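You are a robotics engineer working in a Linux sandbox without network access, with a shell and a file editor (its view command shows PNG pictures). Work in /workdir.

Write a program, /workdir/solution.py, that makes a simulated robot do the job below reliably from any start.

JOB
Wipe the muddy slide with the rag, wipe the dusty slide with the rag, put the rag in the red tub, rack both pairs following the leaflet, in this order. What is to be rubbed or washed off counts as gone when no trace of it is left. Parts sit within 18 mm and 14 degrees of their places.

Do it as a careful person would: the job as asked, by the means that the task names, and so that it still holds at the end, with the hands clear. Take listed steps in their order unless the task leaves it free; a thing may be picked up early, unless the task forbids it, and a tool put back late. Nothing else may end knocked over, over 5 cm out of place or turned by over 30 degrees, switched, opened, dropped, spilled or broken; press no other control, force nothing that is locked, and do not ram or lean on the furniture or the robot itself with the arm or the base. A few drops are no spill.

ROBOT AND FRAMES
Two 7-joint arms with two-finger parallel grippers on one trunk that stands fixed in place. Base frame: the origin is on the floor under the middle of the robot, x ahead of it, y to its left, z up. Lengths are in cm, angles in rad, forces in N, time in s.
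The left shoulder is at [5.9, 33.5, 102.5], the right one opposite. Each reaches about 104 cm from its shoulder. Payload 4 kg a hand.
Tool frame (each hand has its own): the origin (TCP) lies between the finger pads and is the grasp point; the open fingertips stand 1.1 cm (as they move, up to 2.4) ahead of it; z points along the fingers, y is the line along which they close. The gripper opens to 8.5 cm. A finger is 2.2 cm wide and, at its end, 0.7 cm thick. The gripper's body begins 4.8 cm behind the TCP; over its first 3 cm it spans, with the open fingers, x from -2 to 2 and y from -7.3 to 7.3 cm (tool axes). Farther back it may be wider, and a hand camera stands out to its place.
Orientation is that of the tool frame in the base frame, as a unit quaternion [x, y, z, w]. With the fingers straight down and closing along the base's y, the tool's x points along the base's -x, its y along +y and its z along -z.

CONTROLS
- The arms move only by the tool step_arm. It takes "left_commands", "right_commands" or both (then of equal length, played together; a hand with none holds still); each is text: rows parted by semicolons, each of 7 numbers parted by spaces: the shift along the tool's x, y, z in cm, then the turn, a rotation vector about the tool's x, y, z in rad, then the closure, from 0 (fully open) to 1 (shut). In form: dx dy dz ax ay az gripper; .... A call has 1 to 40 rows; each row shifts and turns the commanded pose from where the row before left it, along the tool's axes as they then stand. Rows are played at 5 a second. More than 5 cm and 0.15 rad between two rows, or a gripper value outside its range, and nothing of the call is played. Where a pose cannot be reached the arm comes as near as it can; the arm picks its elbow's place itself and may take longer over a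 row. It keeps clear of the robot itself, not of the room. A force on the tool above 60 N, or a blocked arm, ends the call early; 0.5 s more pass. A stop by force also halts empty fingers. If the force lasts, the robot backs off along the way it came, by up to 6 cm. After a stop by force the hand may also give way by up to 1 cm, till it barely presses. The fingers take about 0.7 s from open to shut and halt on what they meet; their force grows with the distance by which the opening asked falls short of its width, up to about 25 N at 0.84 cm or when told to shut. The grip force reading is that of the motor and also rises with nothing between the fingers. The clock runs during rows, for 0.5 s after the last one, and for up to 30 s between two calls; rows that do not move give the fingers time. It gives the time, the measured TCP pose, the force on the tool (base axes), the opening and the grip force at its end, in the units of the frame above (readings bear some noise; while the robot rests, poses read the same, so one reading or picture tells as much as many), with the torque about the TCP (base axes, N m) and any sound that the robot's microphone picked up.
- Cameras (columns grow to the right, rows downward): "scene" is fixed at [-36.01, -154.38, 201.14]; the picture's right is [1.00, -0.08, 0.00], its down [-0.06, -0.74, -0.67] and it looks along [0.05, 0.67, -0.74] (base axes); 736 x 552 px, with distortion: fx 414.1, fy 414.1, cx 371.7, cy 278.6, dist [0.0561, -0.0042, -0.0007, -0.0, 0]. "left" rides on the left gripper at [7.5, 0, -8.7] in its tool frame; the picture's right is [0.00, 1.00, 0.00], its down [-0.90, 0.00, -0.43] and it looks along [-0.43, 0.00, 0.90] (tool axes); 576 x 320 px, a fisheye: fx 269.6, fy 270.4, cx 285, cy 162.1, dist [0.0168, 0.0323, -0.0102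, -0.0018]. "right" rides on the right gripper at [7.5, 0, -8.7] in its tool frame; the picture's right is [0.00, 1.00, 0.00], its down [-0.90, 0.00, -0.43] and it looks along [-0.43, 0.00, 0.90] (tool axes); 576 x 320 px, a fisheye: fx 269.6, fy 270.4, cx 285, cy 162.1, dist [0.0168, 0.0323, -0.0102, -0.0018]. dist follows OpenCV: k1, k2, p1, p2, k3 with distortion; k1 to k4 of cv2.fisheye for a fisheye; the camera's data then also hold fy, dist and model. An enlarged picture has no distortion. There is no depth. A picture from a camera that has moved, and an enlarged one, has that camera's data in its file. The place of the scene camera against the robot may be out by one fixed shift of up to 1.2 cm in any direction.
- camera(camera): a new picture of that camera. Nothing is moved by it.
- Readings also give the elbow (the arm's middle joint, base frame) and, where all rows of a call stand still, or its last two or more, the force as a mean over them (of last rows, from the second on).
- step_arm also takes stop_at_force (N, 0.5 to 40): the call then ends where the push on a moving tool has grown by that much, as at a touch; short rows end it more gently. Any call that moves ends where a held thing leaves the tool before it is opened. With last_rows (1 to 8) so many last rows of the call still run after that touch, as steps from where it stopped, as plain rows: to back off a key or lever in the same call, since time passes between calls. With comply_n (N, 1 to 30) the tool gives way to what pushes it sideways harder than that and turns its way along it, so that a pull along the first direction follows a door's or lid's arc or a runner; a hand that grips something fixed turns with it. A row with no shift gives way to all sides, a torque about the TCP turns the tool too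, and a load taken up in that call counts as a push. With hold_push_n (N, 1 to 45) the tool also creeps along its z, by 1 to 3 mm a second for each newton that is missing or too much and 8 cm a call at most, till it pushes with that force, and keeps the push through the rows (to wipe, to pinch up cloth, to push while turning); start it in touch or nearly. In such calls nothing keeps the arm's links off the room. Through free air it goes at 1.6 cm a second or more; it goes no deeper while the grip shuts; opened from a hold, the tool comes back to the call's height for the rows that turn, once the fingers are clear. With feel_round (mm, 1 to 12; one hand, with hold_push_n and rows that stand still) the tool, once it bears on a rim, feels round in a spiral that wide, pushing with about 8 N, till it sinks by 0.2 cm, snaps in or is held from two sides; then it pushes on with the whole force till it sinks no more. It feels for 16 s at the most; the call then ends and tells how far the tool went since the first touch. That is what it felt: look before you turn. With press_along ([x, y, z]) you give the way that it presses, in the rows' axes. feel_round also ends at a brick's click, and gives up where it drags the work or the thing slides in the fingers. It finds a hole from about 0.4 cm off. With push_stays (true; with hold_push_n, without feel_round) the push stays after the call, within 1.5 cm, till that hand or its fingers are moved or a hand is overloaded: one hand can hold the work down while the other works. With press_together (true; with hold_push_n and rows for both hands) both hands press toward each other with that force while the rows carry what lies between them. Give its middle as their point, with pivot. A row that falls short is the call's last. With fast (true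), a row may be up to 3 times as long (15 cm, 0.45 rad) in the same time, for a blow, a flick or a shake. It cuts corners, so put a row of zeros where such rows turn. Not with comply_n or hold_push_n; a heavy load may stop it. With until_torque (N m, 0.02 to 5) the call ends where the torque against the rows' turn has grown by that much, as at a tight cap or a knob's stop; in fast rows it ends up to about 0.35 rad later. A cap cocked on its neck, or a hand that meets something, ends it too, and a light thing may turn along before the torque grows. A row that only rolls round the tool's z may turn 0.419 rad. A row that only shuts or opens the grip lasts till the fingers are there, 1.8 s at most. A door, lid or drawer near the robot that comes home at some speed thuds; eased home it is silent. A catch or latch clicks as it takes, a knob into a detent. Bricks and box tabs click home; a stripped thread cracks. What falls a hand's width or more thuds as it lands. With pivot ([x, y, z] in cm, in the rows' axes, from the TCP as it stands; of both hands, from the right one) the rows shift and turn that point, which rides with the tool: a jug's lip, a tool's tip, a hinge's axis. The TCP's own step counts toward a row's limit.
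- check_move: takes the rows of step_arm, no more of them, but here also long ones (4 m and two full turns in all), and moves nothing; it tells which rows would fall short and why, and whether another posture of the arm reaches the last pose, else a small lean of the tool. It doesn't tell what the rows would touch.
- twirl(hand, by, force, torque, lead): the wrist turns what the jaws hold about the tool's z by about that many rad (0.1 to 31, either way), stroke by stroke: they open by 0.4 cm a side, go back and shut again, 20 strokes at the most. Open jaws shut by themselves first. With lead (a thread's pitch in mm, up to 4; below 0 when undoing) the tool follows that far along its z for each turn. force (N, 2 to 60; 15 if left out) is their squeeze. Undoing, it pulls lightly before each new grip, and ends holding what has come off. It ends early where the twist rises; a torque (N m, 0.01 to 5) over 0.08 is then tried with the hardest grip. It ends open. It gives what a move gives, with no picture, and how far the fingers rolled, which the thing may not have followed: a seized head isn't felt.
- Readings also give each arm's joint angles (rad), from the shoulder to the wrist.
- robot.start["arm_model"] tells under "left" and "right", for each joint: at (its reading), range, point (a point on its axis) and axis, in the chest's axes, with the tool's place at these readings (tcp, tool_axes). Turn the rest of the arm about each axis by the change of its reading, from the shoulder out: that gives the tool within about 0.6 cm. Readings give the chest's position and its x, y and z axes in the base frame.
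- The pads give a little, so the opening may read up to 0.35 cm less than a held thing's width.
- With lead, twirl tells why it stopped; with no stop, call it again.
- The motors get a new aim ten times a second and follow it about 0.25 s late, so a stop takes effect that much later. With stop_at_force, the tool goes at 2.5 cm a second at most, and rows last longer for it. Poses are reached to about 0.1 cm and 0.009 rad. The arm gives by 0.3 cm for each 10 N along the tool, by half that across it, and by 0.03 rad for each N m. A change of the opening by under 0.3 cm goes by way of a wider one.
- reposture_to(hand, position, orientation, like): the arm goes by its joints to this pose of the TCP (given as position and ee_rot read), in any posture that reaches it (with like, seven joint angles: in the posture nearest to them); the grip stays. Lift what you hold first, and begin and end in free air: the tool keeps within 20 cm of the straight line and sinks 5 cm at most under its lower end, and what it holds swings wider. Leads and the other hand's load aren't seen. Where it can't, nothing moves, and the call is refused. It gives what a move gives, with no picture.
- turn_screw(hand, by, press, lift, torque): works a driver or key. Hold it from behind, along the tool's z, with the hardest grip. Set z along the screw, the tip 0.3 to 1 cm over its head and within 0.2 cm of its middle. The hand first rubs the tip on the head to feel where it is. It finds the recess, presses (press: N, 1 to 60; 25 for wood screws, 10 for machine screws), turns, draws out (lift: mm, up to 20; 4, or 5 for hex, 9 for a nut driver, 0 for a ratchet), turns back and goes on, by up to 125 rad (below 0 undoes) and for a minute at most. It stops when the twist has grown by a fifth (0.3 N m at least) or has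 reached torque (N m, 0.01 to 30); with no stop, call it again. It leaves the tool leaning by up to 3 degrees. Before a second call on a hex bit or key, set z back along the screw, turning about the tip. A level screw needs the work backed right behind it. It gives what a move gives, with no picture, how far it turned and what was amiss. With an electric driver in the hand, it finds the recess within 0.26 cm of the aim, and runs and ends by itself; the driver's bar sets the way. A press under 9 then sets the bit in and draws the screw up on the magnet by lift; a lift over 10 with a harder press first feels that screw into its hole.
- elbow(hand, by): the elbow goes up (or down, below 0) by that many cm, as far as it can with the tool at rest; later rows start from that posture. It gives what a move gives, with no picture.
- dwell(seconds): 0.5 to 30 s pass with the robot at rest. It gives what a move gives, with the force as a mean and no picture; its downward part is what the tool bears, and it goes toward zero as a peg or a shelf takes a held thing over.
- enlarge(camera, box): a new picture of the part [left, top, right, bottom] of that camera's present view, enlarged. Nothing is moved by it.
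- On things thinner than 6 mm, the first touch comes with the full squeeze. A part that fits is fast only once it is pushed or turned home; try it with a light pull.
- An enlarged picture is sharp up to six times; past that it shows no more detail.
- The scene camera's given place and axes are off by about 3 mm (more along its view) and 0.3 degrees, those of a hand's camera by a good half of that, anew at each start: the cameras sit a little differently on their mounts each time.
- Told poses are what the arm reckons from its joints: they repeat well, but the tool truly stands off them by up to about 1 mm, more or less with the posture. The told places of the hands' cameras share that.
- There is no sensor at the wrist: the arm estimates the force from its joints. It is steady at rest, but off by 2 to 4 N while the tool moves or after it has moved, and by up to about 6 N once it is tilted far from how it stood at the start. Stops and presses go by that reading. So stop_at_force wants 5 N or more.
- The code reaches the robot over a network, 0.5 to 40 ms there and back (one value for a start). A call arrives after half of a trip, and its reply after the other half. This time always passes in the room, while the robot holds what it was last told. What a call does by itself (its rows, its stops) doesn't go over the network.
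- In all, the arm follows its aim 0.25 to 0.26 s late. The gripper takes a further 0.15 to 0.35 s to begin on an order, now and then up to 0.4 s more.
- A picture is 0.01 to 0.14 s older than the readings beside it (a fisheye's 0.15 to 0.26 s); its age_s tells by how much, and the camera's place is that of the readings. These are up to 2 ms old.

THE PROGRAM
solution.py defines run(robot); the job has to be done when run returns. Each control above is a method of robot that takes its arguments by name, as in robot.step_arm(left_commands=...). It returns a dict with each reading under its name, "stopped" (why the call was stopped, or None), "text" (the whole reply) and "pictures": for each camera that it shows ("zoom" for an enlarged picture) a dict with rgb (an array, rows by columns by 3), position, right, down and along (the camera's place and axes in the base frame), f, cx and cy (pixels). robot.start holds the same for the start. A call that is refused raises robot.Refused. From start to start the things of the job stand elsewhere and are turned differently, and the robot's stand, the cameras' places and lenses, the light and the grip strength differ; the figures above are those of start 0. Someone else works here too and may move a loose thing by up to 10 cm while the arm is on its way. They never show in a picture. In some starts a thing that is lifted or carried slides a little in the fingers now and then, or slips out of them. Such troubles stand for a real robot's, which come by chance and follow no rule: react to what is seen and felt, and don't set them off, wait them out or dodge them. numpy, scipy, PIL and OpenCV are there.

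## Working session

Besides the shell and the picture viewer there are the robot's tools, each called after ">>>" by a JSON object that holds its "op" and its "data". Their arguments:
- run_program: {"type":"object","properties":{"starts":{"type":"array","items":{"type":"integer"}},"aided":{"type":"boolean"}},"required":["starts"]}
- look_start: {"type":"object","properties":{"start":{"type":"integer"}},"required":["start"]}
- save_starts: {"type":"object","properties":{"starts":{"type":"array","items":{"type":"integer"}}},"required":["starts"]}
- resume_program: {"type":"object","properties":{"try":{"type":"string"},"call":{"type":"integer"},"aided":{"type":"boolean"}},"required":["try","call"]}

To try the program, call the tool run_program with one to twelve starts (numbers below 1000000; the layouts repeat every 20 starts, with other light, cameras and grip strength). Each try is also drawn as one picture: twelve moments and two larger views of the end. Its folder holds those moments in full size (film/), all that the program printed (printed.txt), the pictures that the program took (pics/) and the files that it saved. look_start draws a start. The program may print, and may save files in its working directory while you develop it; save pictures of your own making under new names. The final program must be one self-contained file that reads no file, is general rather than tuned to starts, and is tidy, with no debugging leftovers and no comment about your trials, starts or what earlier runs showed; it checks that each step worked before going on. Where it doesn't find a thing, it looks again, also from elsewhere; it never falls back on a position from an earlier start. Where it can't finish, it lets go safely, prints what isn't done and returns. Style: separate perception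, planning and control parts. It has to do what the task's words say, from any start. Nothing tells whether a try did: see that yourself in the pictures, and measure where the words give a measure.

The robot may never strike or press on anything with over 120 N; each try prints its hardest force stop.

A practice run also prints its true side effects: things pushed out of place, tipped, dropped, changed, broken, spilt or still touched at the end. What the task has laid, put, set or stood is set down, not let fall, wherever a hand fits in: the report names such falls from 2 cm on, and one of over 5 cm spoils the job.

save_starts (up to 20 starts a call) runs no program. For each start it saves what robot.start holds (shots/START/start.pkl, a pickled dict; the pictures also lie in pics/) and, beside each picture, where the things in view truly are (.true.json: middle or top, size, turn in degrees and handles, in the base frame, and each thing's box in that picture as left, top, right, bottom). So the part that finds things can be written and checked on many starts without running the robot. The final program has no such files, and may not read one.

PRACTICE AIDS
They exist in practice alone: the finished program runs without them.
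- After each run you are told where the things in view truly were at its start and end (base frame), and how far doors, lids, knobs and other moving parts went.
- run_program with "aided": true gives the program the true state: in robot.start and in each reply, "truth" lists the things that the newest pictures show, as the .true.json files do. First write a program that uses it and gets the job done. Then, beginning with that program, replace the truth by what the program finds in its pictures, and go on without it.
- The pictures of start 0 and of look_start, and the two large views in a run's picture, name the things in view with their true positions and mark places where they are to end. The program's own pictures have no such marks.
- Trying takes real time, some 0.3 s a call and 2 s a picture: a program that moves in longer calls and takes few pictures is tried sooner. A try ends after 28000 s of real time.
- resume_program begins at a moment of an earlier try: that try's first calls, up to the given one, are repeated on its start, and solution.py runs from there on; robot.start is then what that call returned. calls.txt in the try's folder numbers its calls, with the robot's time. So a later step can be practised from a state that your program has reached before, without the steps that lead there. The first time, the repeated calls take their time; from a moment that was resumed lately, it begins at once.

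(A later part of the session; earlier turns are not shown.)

```bash
cd /workdir/dev && wc -l *.py && cat build.sh && cat a_head.py && cat b_perception.py
```

```text
   144 a_head.py
   520 b_perception.py
    63 base.py
   251 c_planning.py
  1491 core.py
   155 d_control.py
   421 e_task.py
    24 geo.py
    12 leaf.py
    11 mont.py
    51 off.py
    17 t1.py
    17 t10.py
    19 t11.py
    18 t12.py
    52 t13.py
    15 t14.py
     9 t2.py
    26 t3.py
    31 t4.py
    18 t5.py
    24 t6.py
    13 t7.py
    14 t8.py
     5 t9.py
    18 x_drop.py
    19 x_dropdata.py
    86 z_debug.py
  3544 total
#!/bin/bash
# build.sh [final | extra.py]
cd /workdir/dev
cat a_head.py b_perception.py c_planning.py d_control.py e_task.py > core.py
if [ "$1" = final ]; then cp core.py ../solution.py; else cat core.py z_debug.py $1 > ../solution.py; fi
python -m py_compile ../solution.py && wc -l core.py
"""Wipe two slides with a rag, put the rag in the tub and rack slides and clogs as the leaflet shows.

Lengths are in cm, angles in rad and forces in N; places are in the robot's base frame.
A thing's own frame has its origin under its middle and z up; a shoe's x runs from heel to toe.
"""
import copy
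import itertools
from dataclasses import dataclass, replace
from functools import lru_cache, partial

import cv2
import numpy as np
from scipy import ndimage
from scipy.interpolate import PchipInterpolator
from scipy.spatial.transform import Rotation

TABLE_TOP = 74.0
DECK_HEIGHT = 4.6
FOOTBED_HEIGHT = 2.0
TUB_HEIGHT = 4.0
TUB_HALF = np.array([8.0, 8.5])
RAG_HANG = 15.0
FULL_OPENING = 8.5
UP = np.array([0.0, 0.0, 1.0])

# The leaflet's steps: kind of shoe, foot and its place on the stand, toes to the back rail.
LEAFLET = {
    ("slide", "left"): (-1.35, 12.3),
    ("slide", "right"): (-1.35, 4.4),
    ("clog", "left"): (-1.15, -4.25),
    ("clog", "right"): (-1.15, -12.2),
}


# ---------------------------------------------------------------------------------------------
# Geometry
# ---------------------------------------------------------------------------------------------

class Pose:
    """A rigid frame: position p and rotation matrix R."""

    def __init__(self, p, R=None):
        self.p = np.array(p, float)
        self.R = np.eye(3) if R is None else np.array(R, float)

    def __matmul__(self, other):
        return Pose(self.apply(other.p), self.R @ other.R)

    def apply(self, points):
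        return np.asarray(points, float) @ self.R.T + self.p

    def inverse(self):
        return Pose(-self.p @ self.R, self.R.T)

    def shifted(self, by):
        return Pose(self.p + by, self.R)

    def raised(self, by):
        return self.shifted(by * UP)

    def at_height(self, z):
        return self.raised(z - self.p[2])

    @property
    def yaw(self):
        return np.arctan2(self.R[1, 0], self.R[0, 0])

    @property
    def slope(self):
        return np.arccos(np.clip(self.R[2, 2], -1.0, 1.0))


def turn(rotation_vector):
    return Rotation.from_rotvec(rotation_vector).as_matrix()


def upright(x, y, z, yaw):
    return Pose([x, y, z], turn(yaw * UP))


def heading(angle):
    return np.array([np.cos(angle), np.sin(angle), 0.0])


def wrap(angle):
    return (angle + np.pi) % (2 * np.pi) - np.pi


def unit(vectors):
    return vectors / np.maximum(np.linalg.norm(vectors, axis=-1, keepdims=True), 1e-9)


def ramp(value, low, high):
    return np.clip((value - low) / (high - low), 0.0, 1.0)


def lattice(xs, ys, zs):
    return np.stack(np.meshgrid(xs, ys, zs, indexing="ij"), -1).reshape(-1, 3).astype(float)


def separation(a, b):
    """Distance and angle between two poses."""
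    return np.linalg.norm(a.p - b.p), Rotation.from_matrix(a.R.T @ b.R).magnitude()


def trace(corners, spacing):
    """Evenly spaced points of a polyline with its direction at each, as rows of six."""
    corners = np.asarray(corners, float)
    legs = np.diff(corners, axis=0)
    marks = np.r_[0.0, np.cumsum(np.linalg.norm(legs, axis=1))]
    along = np.arange(spacing / 2, marks[-1], spacing)
    leg = np.searchsorted(marks, along) - 1
    return np.c_[corners[leg] + unit(legs[leg]) * (along - marks[leg])[:, None], unit(legs[leg])]


# The hand camera in the tool frame; its axes are the picture's right, down and along.
CAMERA_MOUNT = Pose([7.5, 0.0, -8.75], unit(np.array([[0, 1, 0], [-0.9, 0, -0.43], [-0.43, 0, 0.9]])).T)


def fingertip_lead(opening):
    """How far the fingertips stand ahead of the TCP; they swing on 5.7 cm links."""
    return np.sqrt(5.7 ** 2 - (opening / 2 - 0.6) ** 2) - 3.25


def hand_parts(opening):
    """Point sets in the tool frame that outline the fingers, their links, the body and the camera."""
    tip = fingertip_lead(opening)

    def finger(side, sections):
        return np.vstack([lattice(np.linspace(-half, half, 5), side * (opening / 2 + np.linspace(inner, outer, 4)),
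                                  tip - back) for back, inner, outer, half in sections])

    pad = ((0.0, 0.0, 0.7, 1.1), (1.2, 0.0, 1.35, 1.1), (2.4, 0.0, 1.45, 1.1), (3.7, 0.0, 1.5, 1.1))
    link = ((3.8, 0.0, 1.8, 1.4), (4.4, 0.0, 2.7, 1.9), (5.8, -0.3, 3.2, 2.0), (8.0, -1.5, 3.4, 2.0))
    body = lattice(np.linspace(-5.5, 3.8, 8), np.linspace(-4.2, 4.2, 7), [-8.0, -12.0])
    camera = lattice(np.linspace(6.0, 10.0, 4), np.linspace(-3.0, 3.0, 5), [-7.8, -11.0])
    return [finger(side, part) for part in (pad, link) for side in (1, -1)] + [body, camera]


@lru_cache(maxsize=None)
def hand_outline(opening):
    return np.vstack(hand_parts(opening))


# ---------------------------------------------------------------------------------------------
# Perception: shapes of the things
# ---------------------------------------------------------------------------------------------

@dataclass(eq=False)
class Shape:
    """What a thing looks like, in its own frame."""

    kind: str
    cue: str                # the colour cue that it shows
    patches: np.ndarray     # points that have this colour
    halo: np.ndarray        # points around it that do not
    channel: str            # the image in which its edges are sought
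    edges: np.ndarray       # points and directions, the higher value on their left
    hull: np.ndarray        # points whose silhouette is an edge too
    surface: np.ndarray     # dense points on its top side
    foot: str = ""
    grips: tuple = ()       # places to hold it: x, y of the middle and width there


def sole_sides(stations):
    """The left and right border of a sole as one smooth function of x."""
    stations = np.array(stations, float)
    return PchipInterpolator(stations[:, 0], stations[:, 1:])


def sole_outline(sides, z, grow=0.0):
    """A sole's border at a height, anticlockwise and moved outward by `grow`."""
    xs = sides.x[0] + (sides.x[-1] - sides.x[0]) * (1 - np.cos(np.linspace(0, np.pi, 60))) / 2
    loop = np.vstack([np.c_[xs, sides(xs)[:, 1]], np.c_[xs, sides(xs)[:, 0]][::-1][1:]])
    border = trace(np.c_[loop, np.full(len(loop), z)], 0.4)
    border[:, :3] += grow * np.cross(border[:, 3:], UP)
    return border


def vault(sides, xs, base, tops, count, span=1.0):
    """Points on an arch that rises from both borders of a sole."""
    across = np.sin(np.linspace(-1, 1, count) * np.pi / 2) * span
    left, right = sides(xs).T[:, :, None]
    y = (left + right) / 2 + (left - right) / 2 * across
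    z = base + (np.broadcast_to(tops, len(xs))[:, None] - base) * (1 - np.abs(across) ** 2.8) ** (1 / 2.8)
    return np.stack(np.broadcast_arrays(np.asarray(xs)[:, None], y, z), -1).reshape(-1, 3)


def reverse(edges):
    return edges * [1, 1, 1, -1, -1, -1]


def grip_places(sides, xs):
    return tuple((x, float(np.mean(sides(x))), float(np.ptp(sides(x))) + 0.3) for x in xs)


SLIDE_SIDES = sole_sides([
    (-8.55, 0.05, 0.05), (-8.45, 0.75, -0.65), (-8.1, 1.5, -1.4), (-7.5, 2.15, -2.05), (-6.6, 2.55, -2.45),
    (-4.5, 2.7, -2.35), (-2.1, 2.95, -2.15), (0.0, 3.03, -2.5), (3.0, 3.2, -3.05), (5.0, 2.95, -3.15),
    (6.4, 2.6, -2.95), (7.5, 1.85, -2.3), (8.2, 0.95, -1.5), (8.5, 0.25, -0.85), (8.58, -0.3, -0.3)])
CLOG_SIDES = sole_sides([
    (-8.05, 0.0, 0.0), (-7.95, 0.75, -0.75), (-7.6, 1.65, -1.55), (-7.0, 2.4, -2.3), (-6.0, 2.8, -2.7),
    (-4.0, 2.85, -2.45), (-2.0, 3.15, -2.4), (0.0, 3.2, -2.6), (2.0, 3.3, -3.0), (4.05, 3.25, -3.3),
    (5.55, 3.0, -3.25), (6.55, 2.45, -2.95), (7.35, 1.6, -2.25), (7.9, 0.45, -1.3), (8.05, -0.4, -0.4)])


def left_slide():
    sides, bed = SLIDE_SIDES, FOOTBED_HEIGHT
    seam = sole_outline(sides, bed, -0.29)
    bare = (seam[:, 0] < 0.2) | (seam[:, 0] > 6.7)

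    def straps(step, count, span):
        front = np.arange(3.5, 6.21, step)
        return np.vstack([vault(sides, np.arange(0.8, 2.61, step), bed, 5.6, count, span),
                          vault(sides, front, bed, np.interp(front, [3.5, 6.2], [5.0, 4.2]), count, span)])

    return Shape(
        kind="slide", foot="left", cue="navy", channel="light",
        patches=np.vstack([sole_outline(sides, bed, -0.8)[bare][::2, :3], straps(0.9, 5, 0.75)]),
        halo=sole_outline(sides, bed, 0.9)[::3, :3],
        edges=reverse(seam[bare]), hull=np.empty((0, 3)),
        surface=np.vstack([vault(sides, np.arange(-8.5, 8.55, 0.17), bed, bed, 61), straps(0.17, 61, 1.0)]),
        grips=grip_places(sides, (-2.2, -3.7, -5.4)))


def left_clog():
    sides = CLOG_SIDES
    crown = PchipInterpolator([-8.1, -6.0, -4.5, -3.0, -1.8, 0.0, 2.3, 4.3, 6.0, 7.3, 8.1],
                              [3.0, 3.05, 3.3, 4.15, 4.75, 5.1, 4.85, 4.3, 3.6, 3.05, 1.95])
    mouth = np.array([
        (-7.41, 0.02, 3.04), (-7.23, -0.97, 3.04), (-6.68, -1.86, 3.04), (-5.96, -2.12, 3.04), (-4.51, -2.05, 3.27),
        (-3.14, -1.88, 4.08), (-1.81, -1.83, 4.74), (-0.87, -1.77, 5.0), (-0.1, -0.98, 5.03), (0.15, 0.36, 5.03),
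        (-0.19, 1.67, 5.03), (-0.94, 2.49, 5.0), (-1.81, 2.61, 4.74), (-3.14, 2.44, 4.08), (-4.51, 2.28, 3.27),
        (-5.96, 2.21, 3.04), (-6.68, 1.93, 3.04), (-7.23, 1.05, 3.04), (-7.41, 0.02, 3.04)])
    vents = (((1.6, 2.26, 4.65), (3.45, 2.25, 4.11)), ((2.27, 0.99, 4.7), (4.2, 0.92, 4.18)),
             ((2.27, -0.85, 4.7), (4.2, -1.1, 4.18)), ((1.6, -1.96, 4.65), (3.45, -2.26, 4.11)))
    edges = [reverse(trace(mouth, 0.4))]
    for vent in map(np.array, vents):
        edges += [trace(vent + [0, 0.15, 0], 0.4), trace(vent[::-1] - [0, 0.15, 0], 0.4)]
    xs, front = np.arange(-8.0, 8.01, 0.17), np.array([0.6, 1.3, 2.6, 3.9, 4.8, 5.6, 6.4])
    surface = vault(sides, xs, 1.7, crown(xs), 61)
    collar = trace(mouth, 1.0)
    return Shape(
        kind="clog", foot="left", cue="white", channel="light",
        patches=vault(sides, front, 1.7, crown(front), 7, 0.7),
        halo=np.vstack([sole_outline(sides, 2.0, 1.1)[::3, :3], lattice([-4.5, -3, -1.5], [-0.8, 0.3, 1.4], 3.8)]),
        edges=np.vstack(edges),
        hull=np.vstack([surface[::7], sole_outline(sides, 0.4)[:, :3],
                        collar[:, :3] + 0.5 * np.cross(collar[:, 3:], UP)]),
        surface=surface, grips=grip_places(sides, (-3.2, -1.8, -4.8)))


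def mirrored(shape):
    flip = np.array([1.0, -1.0, 1.0])
    return Shape(shape.kind, shape.cue, shape.patches * flip, shape.halo * flip, shape.channel,
                 reverse(shape.edges * np.r_[flip, flip]), shape.hull * flip, shape.surface * flip,
                 "right", tuple((x, -y, width) for x, y, width in shape.grips))


def underside(shape):
    return shape.surface[::5] * [1, 1, 0]


def rectangle(half_x, half_y, z):
    return [(x * half_x, y * half_y, z) for x, y in ((-1, -1), (1, -1), (1, 1), (-1, 1), (-1, -1))]


SLAT_PITCH = 2.28


def shoe_stand():
    deck, across = DECK_HEIGHT, np.arange(-18.6, 18.7, 0.2)
    slats, along = -8.7 + SLAT_PITCH * np.arange(8), np.linspace(-16, 16, 9)
    borders = [trace(rail, 0.6) for rail in ([(9.55, -16, 9.5), (9.55, 16, 9.5)], [(-7, -18.3, 4), (6, -18.3, 4)],
                                             [(6, 18.3, 4), (-7, 18.3, 4)])]
    for x in slats:
        corners = np.array(rectangle(0.86, 17.15, deck)) + [x, 0, 0]
        borders += [trace(corners[side:side + 2], (0.5, 2.0)[side % 2]) for side in range(4)]
    for (x, top), y in itertools.product(((-8.7, 6.0), (8.7, 10.0)), (-17.7, 17.7)):
        outward = np.arctan2(y, 0.5 * x)
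        borders.append(trace([(x, y, top) + 0.95 * heading(a) for a in outward + np.linspace(-1.2, 1.2, 9)], 0.15))
    return Shape(
        kind="stand", cue="wood", channel="timber",
        patches=np.vstack([lattice(slats, along, deck), lattice(8.7, np.linspace(-17, 17, 24), 9.5),
                           lattice(np.linspace(-8.7, 8, 12), [-17.7, 17.7], 4.2)]),
        halo=np.vstack([lattice([-10.4, -11.1], along, deck), lattice([10.4, 11.0], along, 9.5),
                        lattice(np.linspace(-7, 6, 10), [-19.4, 19.4], 4.0)]),
        edges=np.vstack(borders), hull=np.empty((0, 3)),
        surface=np.vstack([lattice(np.arange(-9.4, 9.5, 0.2), across, deck),
                           lattice(np.arange(8.0, 9.7, 0.2), across, 10.0),
                           lattice(np.arange(-9.7, -7.7, 0.2), across[np.abs(across) > 16.7], 6.0)]))


def red_tub():
    corner = [np.r_[np.sign(heading(a)[:2]) * (TUB_HALF - 2.2), 0] + 2.2 * heading(a)
              for a in np.arange(0.01, 2 * np.pi + 0.1, np.pi / 16)]
    rim = np.array(corner) + TUB_HEIGHT * UP
    return Shape(
        kind="tub", cue="red", channel="red",
        patches=lattice(np.linspace(-6.3, 6.3, 7), np.linspace(-6.8, 6.8, 7), TUB_HEIGHT),
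        halo=trace(rectangle(*(TUB_HALF + 2.0), 2.5), 2.0)[:, :3],
        edges=np.empty((0, 6)), hull=np.vstack([rim, rim * [0.96, 0.96, 0.1]]),
        surface=np.vstack([lattice(np.arange(-7, 7, 0.18), np.arange(-7.5, 7.5, 0.18), 0.4),
                           *(trace(rim * [scale, scale, 1], 0.15)[:, :3] for scale in (1.0, 0.98, 0.96))]))


SHOES = {(shape.kind, shape.foot): shape for left in (left_slide(), left_clog()) for shape in (left, mirrored(left))}
STAND = shoe_stand()
TUB = red_tub()


# ---------------------------------------------------------------------------------------------
# Perception: pictures
# ---------------------------------------------------------------------------------------------

def log_colours(rgb):
    """Log brightness, and red and blue as log ratios to green."""
    logs = np.log(cv2.GaussianBlur(np.asarray(rgb, np.float32), (0, 0), 0.9) + 8.0)
    return logs[..., 1], logs[..., 0] - logs[..., 1], logs[..., 2] - logs[..., 1]


def colour_cast(picture):
    """A camera's cast, taken from the bluest large patch of near-grey: the table."""
    light, red, blue = (image[::3, ::3] for image in log_colours(picture["rgb"]))
    pixels = np.stack([red, blue], -1)[(light > 4.2) & (light < 5.45)]
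    casts = lattice(np.arange(-0.14, 0.141, 0.02), np.arange(-0.14, 0.141, 0.02), 0)[:, :2]
    counts = np.array([(np.abs(pixels - cast).max(1) < 0.02).sum() for cast in casts])
    common = casts[counts >= 0.2 * counts.max()]
    cast = common[np.argmax(common[:, 1] - common[:, 0])]
    for _ in range(3):
        close = np.abs(pixels - cast).max(1) < 0.03
        cast = pixels[close].mean(0) if close.any() else np.zeros(2)
< truncated lines 369-408 >
..."navy": ramp(blue - red, 0.09, 0.18) * lit,
            "white": grey * ramp(light - brightest, -0.36, -0.18),
            "red": ramp(red + 0.5 * blue, 0.35, 0.5),
            "wood": wood, "timber": wood * np.maximum(light - 3.0, 0.0),
        }

    def _past(self, solids, size):
        """1 where the view is not blocked by these solids, each given by points that outline it."""
        free = np.ones(size, np.float32)
        for points in solids:
            pixels = np.clip(self.project(points), -2e4, 2e4).astype(np.int32)
            cv2.fillConvexPoly(free, cv2.convexHull(pixels), 0.0)
        return cv2.erode(free, np.ones((9, 9), np.uint8))

    def behind(self, sightings):
        """The same view, with what these things cover counted as hidden."""
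        solids = [each.pose.apply(np.vstack([each.shape.surface[::5], underside(each.shape)])) for each in sightings]
        view, clear = copy.copy(self), self.images["clear"]
        view.images = {**self.images, "clear": clear * self._past(solids, clear.shape)}
        return view

    def in_frame(self, frame):
        """The same view, for places that are given in another frame."""
        view = copy.copy(self)
        view.camera = frame.inverse() @ self.camera
        return view

    def project(self, points):
        return to_pixels(self.picture, self.camera, points)

    def read(self, name, pixels):
        """An image's values at these pixels; 0 outside the picture."""
        return ndimage.map_coordinates(self.images[name], [pixels[..., 1], pixels[..., 0]], order=1)

    def sample(self, name, points):
        return self.read(name, self.project(points))

    def pixels_per_cm(self, points):
        return self.picture["f"] / np.linalg.norm(points - self.camera.p, axis=-1)


# ---------------------------------------------------------------------------------------------
# Perception: finding rigid things
# ---------------------------------------------------------------------------------------------

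@dataclass(eq=False)
class Sighting:
    shape: Shape
    pose: Pose
    match: float    # share of the edges in view that lie where the shape has them
    seen: float     # share of the edges that are in view
    colour: float   # how well the colours fit

    @property
    def score(self):
        return self.match * ramp(self.colour, 0.0, 0.25)


def colour_scores(view, shape, rotation, positions):
    """How well the colours fit the shape at each of the positions."""
    def mean_cue(points):
        pixels = view.project(positions[:, None] + points @ rotation.T)
        clear = view.read("clear", pixels)
        return (view.read(shape.cue, pixels) * clear).sum(1) / np.maximum(clear.sum(1), 0.6 * len(points))

    return mean_cue(shape.patches) - 0.8 * mean_cue(shape.halo)


def visible_edges(view, shape, pose):
    """The shape's edges together with its silhouette as this camera sees it."""
    if not len(shape.hull):
        return shape.edges
    pixels = np.clip(view.project(pose.apply(shape.hull)), -2e4, 2e4).astype(np.float32)
    order = cv2.convexHull(pixels, clockwise=True, returnPoints=False).ravel()
    return np.vstack([shape.edges, trace(shape.hull[np.r_[order, order[0]]], 0.8)])


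def edge_profiles(view, shape, pose, edges, reach):
    """The image's step across each edge, at offsets of up to `reach` from where the edge should be."""
    points = pose.apply(edges[:, :3])
    pixels = view.project(points)
    along = unit(view.project(pose.apply(edges[:, :3] + 0.05 * edges[:, 3:])) - pixels)
    leftward = along[:, ::-1] * [1, -1] * view.pixels_per_cm(points)[:, None]
    offsets = np.linspace(-reach, reach, 25)
    half = max(0.09, 1.2 / np.median(view.pixels_per_cm(points)))
    high, low = (pixels[:, None] + (offsets + s)[:, None] * leftward[:, None] for s in (half, -half))
    clear = (view.read("clear", high) > 0.99) & (view.read("clear", low) > 0.99)
    steps = (view.read(shape.channel, high) - view.read(shape.channel, low)) * clear
    return pixels, leftward, offsets, steps, clear[:, 12]


# Leeway of a pose in shift and turn: on a known support, level at any height, and lying anyhow.
RESTING = np.array([3.0, 3.0, 1e-3, 1e-4, 1e-4, 0.5])
LEVEL = np.array([3.0, 3.0, 0.5, 1e-4, 1e-4, 0.5])
LOOSE = np.array([3.0, 3.0, 3.0, 0.3, 0.4, 0.5])


def edge_pulls(view, shape, pose, reach):
    """For each edge point: how far off the picture's edge is, how strong it is, and how the pose moves the point."""
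    edges = visible_edges(view, shape, pose)
    pixels, leftward, offsets, steps, _ = edge_profiles(view, shape, pose, edges, reach)
    best = np.argmax(steps * (1 - 0.5 * np.abs(offsets) / reach), axis=1)
    arms = edges[:, :3] @ pose.R.T
    moves = (view.project(pose.p + arms + 1e-3 * np.eye(3)[:, None]) - pixels) / 1e-3
    slopes = ((moves * leftward).sum(2) / (leftward ** 2).sum(1).clip(1e-9)).T
    return offsets[best], ramp(steps[np.arange(len(best)), best], 0.04, 0.2), np.c_[slopes, np.cross(arms, slopes)]


def align(view, shape, pose, freedom=RESTING, within=1.0, also=()):
    """Draw a pose onto the edges that a view, and `also` further views, show `within` a distance."""
    for reach in np.geomspace(within, 0.15, 7):
        pulls = zip(*(edge_pulls(each, shape, pose, reach) for each in (view, *also)))
        offsets, strength, slopes = map(np.concatenate, pulls)
        change = np.zeros(6)
        for spread in (reach, reach / 2, reach / 3):
            weighted = slopes.T * strength / (1 + ((offsets - slopes @ change) / spread) ** 2) ** 2
            change = np.linalg.solve(weighted @ slopes + np.diag((0.6 / freedom) ** 2), weighted @ offsets)
        pose = Pose(pose.p + change[:3], turn(change[3:]) @ pose.R)
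    _, _, offsets, steps, clear = edge_profiles(view, shape, pose, visible_edges(view, shape, pose), 0.3)
    miss = np.abs(offsets[np.argmax(steps, axis=1)])
    hits = ramp(steps.max(1), 0.04, 0.14) * (1 - ramp(miss, 0.08, 0.28)) * clear
    colour = colour_scores(view, shape, pose.R, pose.p[None])[0]
    return Sighting(shape, pose, hits.sum() / max(clear.sum(), 15), clear.mean(), colour)


def best_aligned(view, starts, freedom=RESTING):
    return max((align(view, shape, pose, freedom) for shape, pose in starts), key=lambda sighting: sighting.score)


def likely_poses(view, shape, centre, radius, support):
    """Resting poses near a place that colours and edges speak for, best first; `support` gives heights under points."""
    span = np.arange(-radius, radius + 0.1, 0.9)
    positions = lattice(centre[0] + span, centre[1] + span, 0)
    positions = positions[np.linalg.norm(positions[:, :2] - centre[:2], axis=1) <= radius]
    positions[:, 2] = support(positions)
    probes, middle = shape.patches[::len(shape.patches) // 8], shape.patches.mean(0)
    ranked = []
    for yaw in np.radians(np.arange(0, 360, 12) if shape.foot else np.arange(-40, 41, 8)):
        rotation = turn(yaw * UP)
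        trials = positions[view.sample(shape.cue, positions[:, None] + probes @ rotation.T).mean(1) > 0.4]
        scores = colour_scores(view, shape, rotation, trials)
        while len(scores) and scores.max() > 0.25:
            best = trials[np.argmax(scores)]
            ranked.append((scores.max(), Pose(best, rotation)))
            scores[np.linalg.norm(trials - best, axis=1) < 4.0] = 0.0
    poses, sightings = [pose for _, pose in sorted(ranked, key=lambda entry: -entry[0])], []
    while poses and len(sightings) < 7:
        here = [pose for pose in poses if np.linalg.norm(pose.apply(middle) - poses[0].apply(middle)) < 4.0]
        sightings.append(best_aligned(view, [(shape, pose) for pose in here]))
        poses = [pose for pose in poses if pose not in here]
    return [sighting.pose for sighting in sorted(sightings, key=lambda sighting: -sighting.match * sighting.colour)]


def identify(view, shape, guess):
    """The best sighting near a guess."""
    if shape.foot:
        return identify_shoe(view, shape, guess)
    return identify_stand(view, guess) if shape is STAND else align(view, shape, align(view, shape, guess).pose)


def along_sight(view, pose, point, height):
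    """The pose at another height, with a point of its frame still showing at the same place in the view."""
    sight = pose.apply(point) - view.camera.p
    return pose.shifted(sight * (height - pose.p[2]) / sight[2])


def identify_shoe(view, shape, guess):
    """Of either foot and either way round; leaning on something if it does not look like resting level."""
    feet, starts = [SHOES[shape.kind, foot] for foot in ("left", "right")], [(shape, guess)]
    for shoe, rotation in itertools.product(feet, (guess.R, guess.R @ turn(np.pi * UP))):
        trials = guess.apply(lattice(np.arange(-4, 4.1, 0.5), np.arange(-1, 1.1, 0.5), 0))
        best = trials[np.argmax(colour_scores(view, shoe, rotation, trials))]
        starts += [(shoe, Pose(best + shift * rotation[:, 0], rotation)) for shift in (-1.2, 0.0, 1.2)]

    def settled(starts, freedom):
        pose = best_aligned(view, starts, freedom).pose
        return best_aligned(view, itertools.product(feet, [pose @ upright(0, 0, 0, yaw) for yaw in (0, -0.13, 0.13)]),
                            freedom)

    level = settled(starts, RESTING)
    if not 0.2 < level.score < 0.8:
        return level
    pivot = Pose(3.0 * UP)
    leans = [level.pose @ Pose(pivot.p, turn(lean)) @ pivot.inverse() for lean in lattice([-0.35, 0, 0.35], [-0.45, 0, 0.45], 0)]
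    starts = [along_sight(view, pose, pivot.p, TABLE_TOP + height) for pose in leans for height in (2.5, 6.0)]
    leaning = settled(itertools.product(feet, starts), LOOSE)
    return leaning if leaning.score > max(level.score + 0.12, 0.7) else level


def identify_stand(view, guess):
    """The slats give the stand's turn and place to within their pitch; its outline tells which slat is which."""
    points, inward = STAND.edges[:, :3], 0.3 * np.cross(UP, STAND.edges[:, 3:])

    def contrast(pose):
        steps = view.sample("timber", pose.apply(points + inward)) - view.sample("timber", pose.apply(points - inward))
        return (np.clip(steps, -0.5, 0.5) * view.sample("clear", pose.apply(points))).sum()

    def colour(pose):
        return colour_scores(view, STAND, pose.R, pose.p[None])[0]

    def best(measure, start, xs=0, ys=0, yaws=0):
        return max((start @ upright(x, y, 0.0, yaw) for x, y, yaw in lattice(xs, ys, yaws)), key=measure)

    sought = best(contrast, guess, xs=np.arange(-1.2, 1.1, 0.3), yaws=np.arange(-0.2, 0.21, 0.02))
    sought = best(colour, sought, xs=SLAT_PITCH * np.arange(-3, 4), ys=np.arange(-4, 4.1, 0.8))
    sought = best(contrast, sought, ys=np.arange(-1.6, 1.7, 0.2))
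    stand = best_aligned(view, [(STAND, guess), (STAND, sought)], LEVEL)
    return replace(stand, pose=along_sight(view, stand.pose, DECK_HEIGHT * UP, TABLE_TOP))


def slide_in_fingers(before, now, shape):
    """How far a held shoe has slid toward its toe between two views, both in the frame that it had in the first."""
    points = np.vstack([shape.surface, shape.hull])
    points = points[np.argsort(np.linalg.norm(points - before.camera.p, axis=1))]
    points = points[np.unique(before.project(points) // 4, axis=0, return_index=True)[1]]
    points = points[before.sample("clear", points) > 0.99]
    pattern = unit(before.sample("texture", points))
    shifts = lattice(np.arange(-2.5, 2.55, 0.1), [-0.15, 0.0, 0.15], [0.0, -0.3, -0.6])
    likeness = np.array([pattern @ unit(now.sample("texture", points + shift)) for shift in shifts])
    best = np.argmax(likeness - 0.05 * np.abs(shifts).sum(1))
    return shifts[best, 0] if likeness[best] > 0.22 else 0.0


def has_white_sole(view, pose, shape):
    """Whether a light rim runs round the footbed, which a bare spare footbed lacks."""
    def light(offset):
        points = pose.apply(shape.edges[:, :3] - offset * np.cross(shape.edges[:, 3:], UP))
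        return view.sample("light", points)

    clear = view.sample("clear", pose.apply(shape.edges[:, :3])) > 0.99
    rim = np.max([light(offset) for offset in (0.12, 0.22, 0.32)], axis=0)
    return clear.sum() > 10 and np.median((rim - light(0.75))[clear]) > 0.03


# ---------------------------------------------------------------------------------------------
# Perception: stains and the rag
# ---------------------------------------------------------------------------------------------

@dataclass(eq=False)
class Stain:
    strength: float     # how much warmer it is than the navy footbed
    centre: np.ndarray  # in the slide's frame
    seen: float         # share of the heel's bed that is in view


def find_stain(view, slide):
    """The dirt on the open part of a slide's footbed."""
    xs = np.arange(-7.5, -0.3, 0.12)
    left, right = SLIDE_SIDES(xs).T[:, :, None]
    y = (left + right) / 2 + ((left - right) / 2 - 0.85) * np.linspace(-1, 1, 29)
    mirror = 1 if slide.shape.foot == "left" else -1
    points = np.stack(np.broadcast_arrays(xs[:, None], mirror * y, FOOTBED_HEIGHT), -1)
    clear = ndimage.minimum_filter(view.sample("clear", slide.pose.apply(points)), 7) > 0.99
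    if clear.mean() < 0.2:
        return Stain(0.0, points.mean((0, 1)), 0.0)
    warmth = ndimage.gaussian_filter(view.sample("warmth", slide.pose.apply(points)), 2.0)[clear]
    shading = np.c_[points[clear][:, :2], np.ones(clear.sum())]
    warmth = warmth - shading @ np.linalg.lstsq(shading, warmth, rcond=None)[0]
    clean, dirty = np.percentile(warmth, [10, 92])
    return Stain(dirty - clean, points[clear][warmth >= (clean + dirty) / 2].mean(0), clear.mean())


@dataclass(eq=False)
class Cloth:
    cells: np.ndarray   # the places that it covers, seen from above
    core: np.ndarray    # those that lie well within it, the most central first

    @property
    def middle(self):
        return self.core[0]


def find_rag(view, centre, radius):
    """The largest green patch about a place, taken to lie at that place's height."""
    step = 0.4
    span = np.arange(-radius, radius, step)
    cells = lattice(centre[0] + span, centre[1] + span, centre[2]).reshape(len(span), len(span), 3)
    labels, count = ndimage.label(ndimage.uniform_filter(view.sample("green", cells), 3) > 0.5)
    areas = np.bincount(labels.ravel())[1:] * step ** 2
    if count == 0 or areas.max() < 20:
        return None
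    covered = labels == 1 + np.argmax(areas)
    depth = ndimage.distance_transform_edt(ndimage.binary_fill_holes(ndimage.binary_closing(covered, iterations=2)))
    core = cells[depth >= min(0.7 * depth.max(), 1.6 / step)]
    return Cloth(cells[covered], core[np.argsort(np.linalg.norm(core - cells[covered].mean(0), axis=1))])


def rag_share_below(view, tool):
    """How much of the space under the fingertips shows the rag."""
    points = tool.apply([0, 0, fingertip_lead(0.0)]) + lattice([-1.5, 0, 1.5], [-1.5, 0, 1.5], [-2, -3.5, -5, -6.5])
    return view.sample("green", points).sum() / max(view.sample("past fingers", points).sum(), 1.0)
```

```bash
cd /workdir/dev && sed -n 176,235p b_perception.py
```

```text
def colour_cast(picture):
    """A camera's cast, taken from the bluest large patch of near-grey: the table."""
    light, red, blue = (image[::3, ::3] for image in log_colours(picture["rgb"]))
    pixels = np.stack([red, blue], -1)[(light > 4.2) & (light < 5.45)]
    casts = lattice(np.arange(-0.14, 0.141, 0.02), np.arange(-0.14, 0.141, 0.02), 0)[:, :2]
    counts = np.array([(np.abs(pixels - cast).max(1) < 0.02).sum() for cast in casts])
    common = casts[counts >= 0.2 * counts.max()]
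    cast = common[np.argmax(common[:, 1] - common[:, 0])]
    for _ in range(3):
        close = np.abs(pixels - cast).max(1) < 0.03
        cast = pixels[close].mean(0) if close.any() else np.zeros(2)
    return cast


def camera_pose(picture):
    return Pose(picture["position"], np.c_[picture["right"], picture["down"], picture["along"]])


def to_pixels(picture, camera, points):
    """Where points show through a picture's lens from a camera pose."""
    local = (np.asarray(points, float) - camera.p) @ camera.R
    flat = local[..., :2] / np.maximum(local[..., 2:], 0.05)
    if picture.get("model") == "fisheye":
        radius = np.maximum(np.linalg.norm(flat, axis=-1, keepdims=True), 1e-9)
        angle = np.arctan(radius)
        flat = flat * angle * np.polyval([*picture["dist"][::-1], 1], angle ** 2) / radius
    return flat * [picture["f"], picture.get("fy", picture["f"])] + [picture["cx"], picture["cy"]]


class View:
    """A hand camera's picture with its geometry and its colour cues, each between 0 and 1."""

    def __init__(self, picture, cast, opening):
        self.picture = picture
        self.camera = camera_pose(picture)
        light, red, blue = log_colours(picture["rgb"])
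        red, blue = red - np.float32(cast[0]), blue - np.float32(cast[1])
        lit = ramp(light, 3.0, 3.3)
        green = ramp(-2 * red - blue, 0.12, 0.24) * (1 - ramp(red, 0.06, 0.12)) * ramp(-blue, 0.06, 0.14) * lit
        wood = ramp(red, 0.12, 0.24) * (1 - ramp(red + 0.5 * blue, 0.4, 0.55))
        tool = self.camera @ CAMERA_MOUNT.inverse()
        past_fingers = self._past([tool.apply(part) for part in hand_parts(opening)[:4]], light.shape)
        clear = past_fingers * (cv2.blur(green, (9, 9)) < 0.3)
        grey = 1 - ramp(np.hypot(red - 0.015, blue + 0.025), 0.07, 0.12)
        greys = light[(grey > 0.5) & (clear > 0)]
        brightest = np.percentile(greys, 97) if greys.size else light.max()
        self.images = {
            "past fingers": past_fingers, "clear": clear, "light": light, "warmth": red - blue,
            "texture": np.tanh((cv2.GaussianBlur(light, (0, 0), 2.2) - cv2.GaussianBlur(light, (0, 0), 5.0)) / 0.08),
            "green": green * past_fingers,
            "navy": ramp(blue - red, 0.09, 0.18) * lit,
            "white": grey * ramp(light - brightest, -0.36, -0.18),
            "red": ramp(red + 0.5 * blue, 0.35, 0.5),
            "wood": wood, "timber": wood * np.maximum(light - 3.0, 0.0),
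        }

    def _past(self, solids, size):
        """1 where the view is not blocked by these solids, each given by points that outline it."""
```

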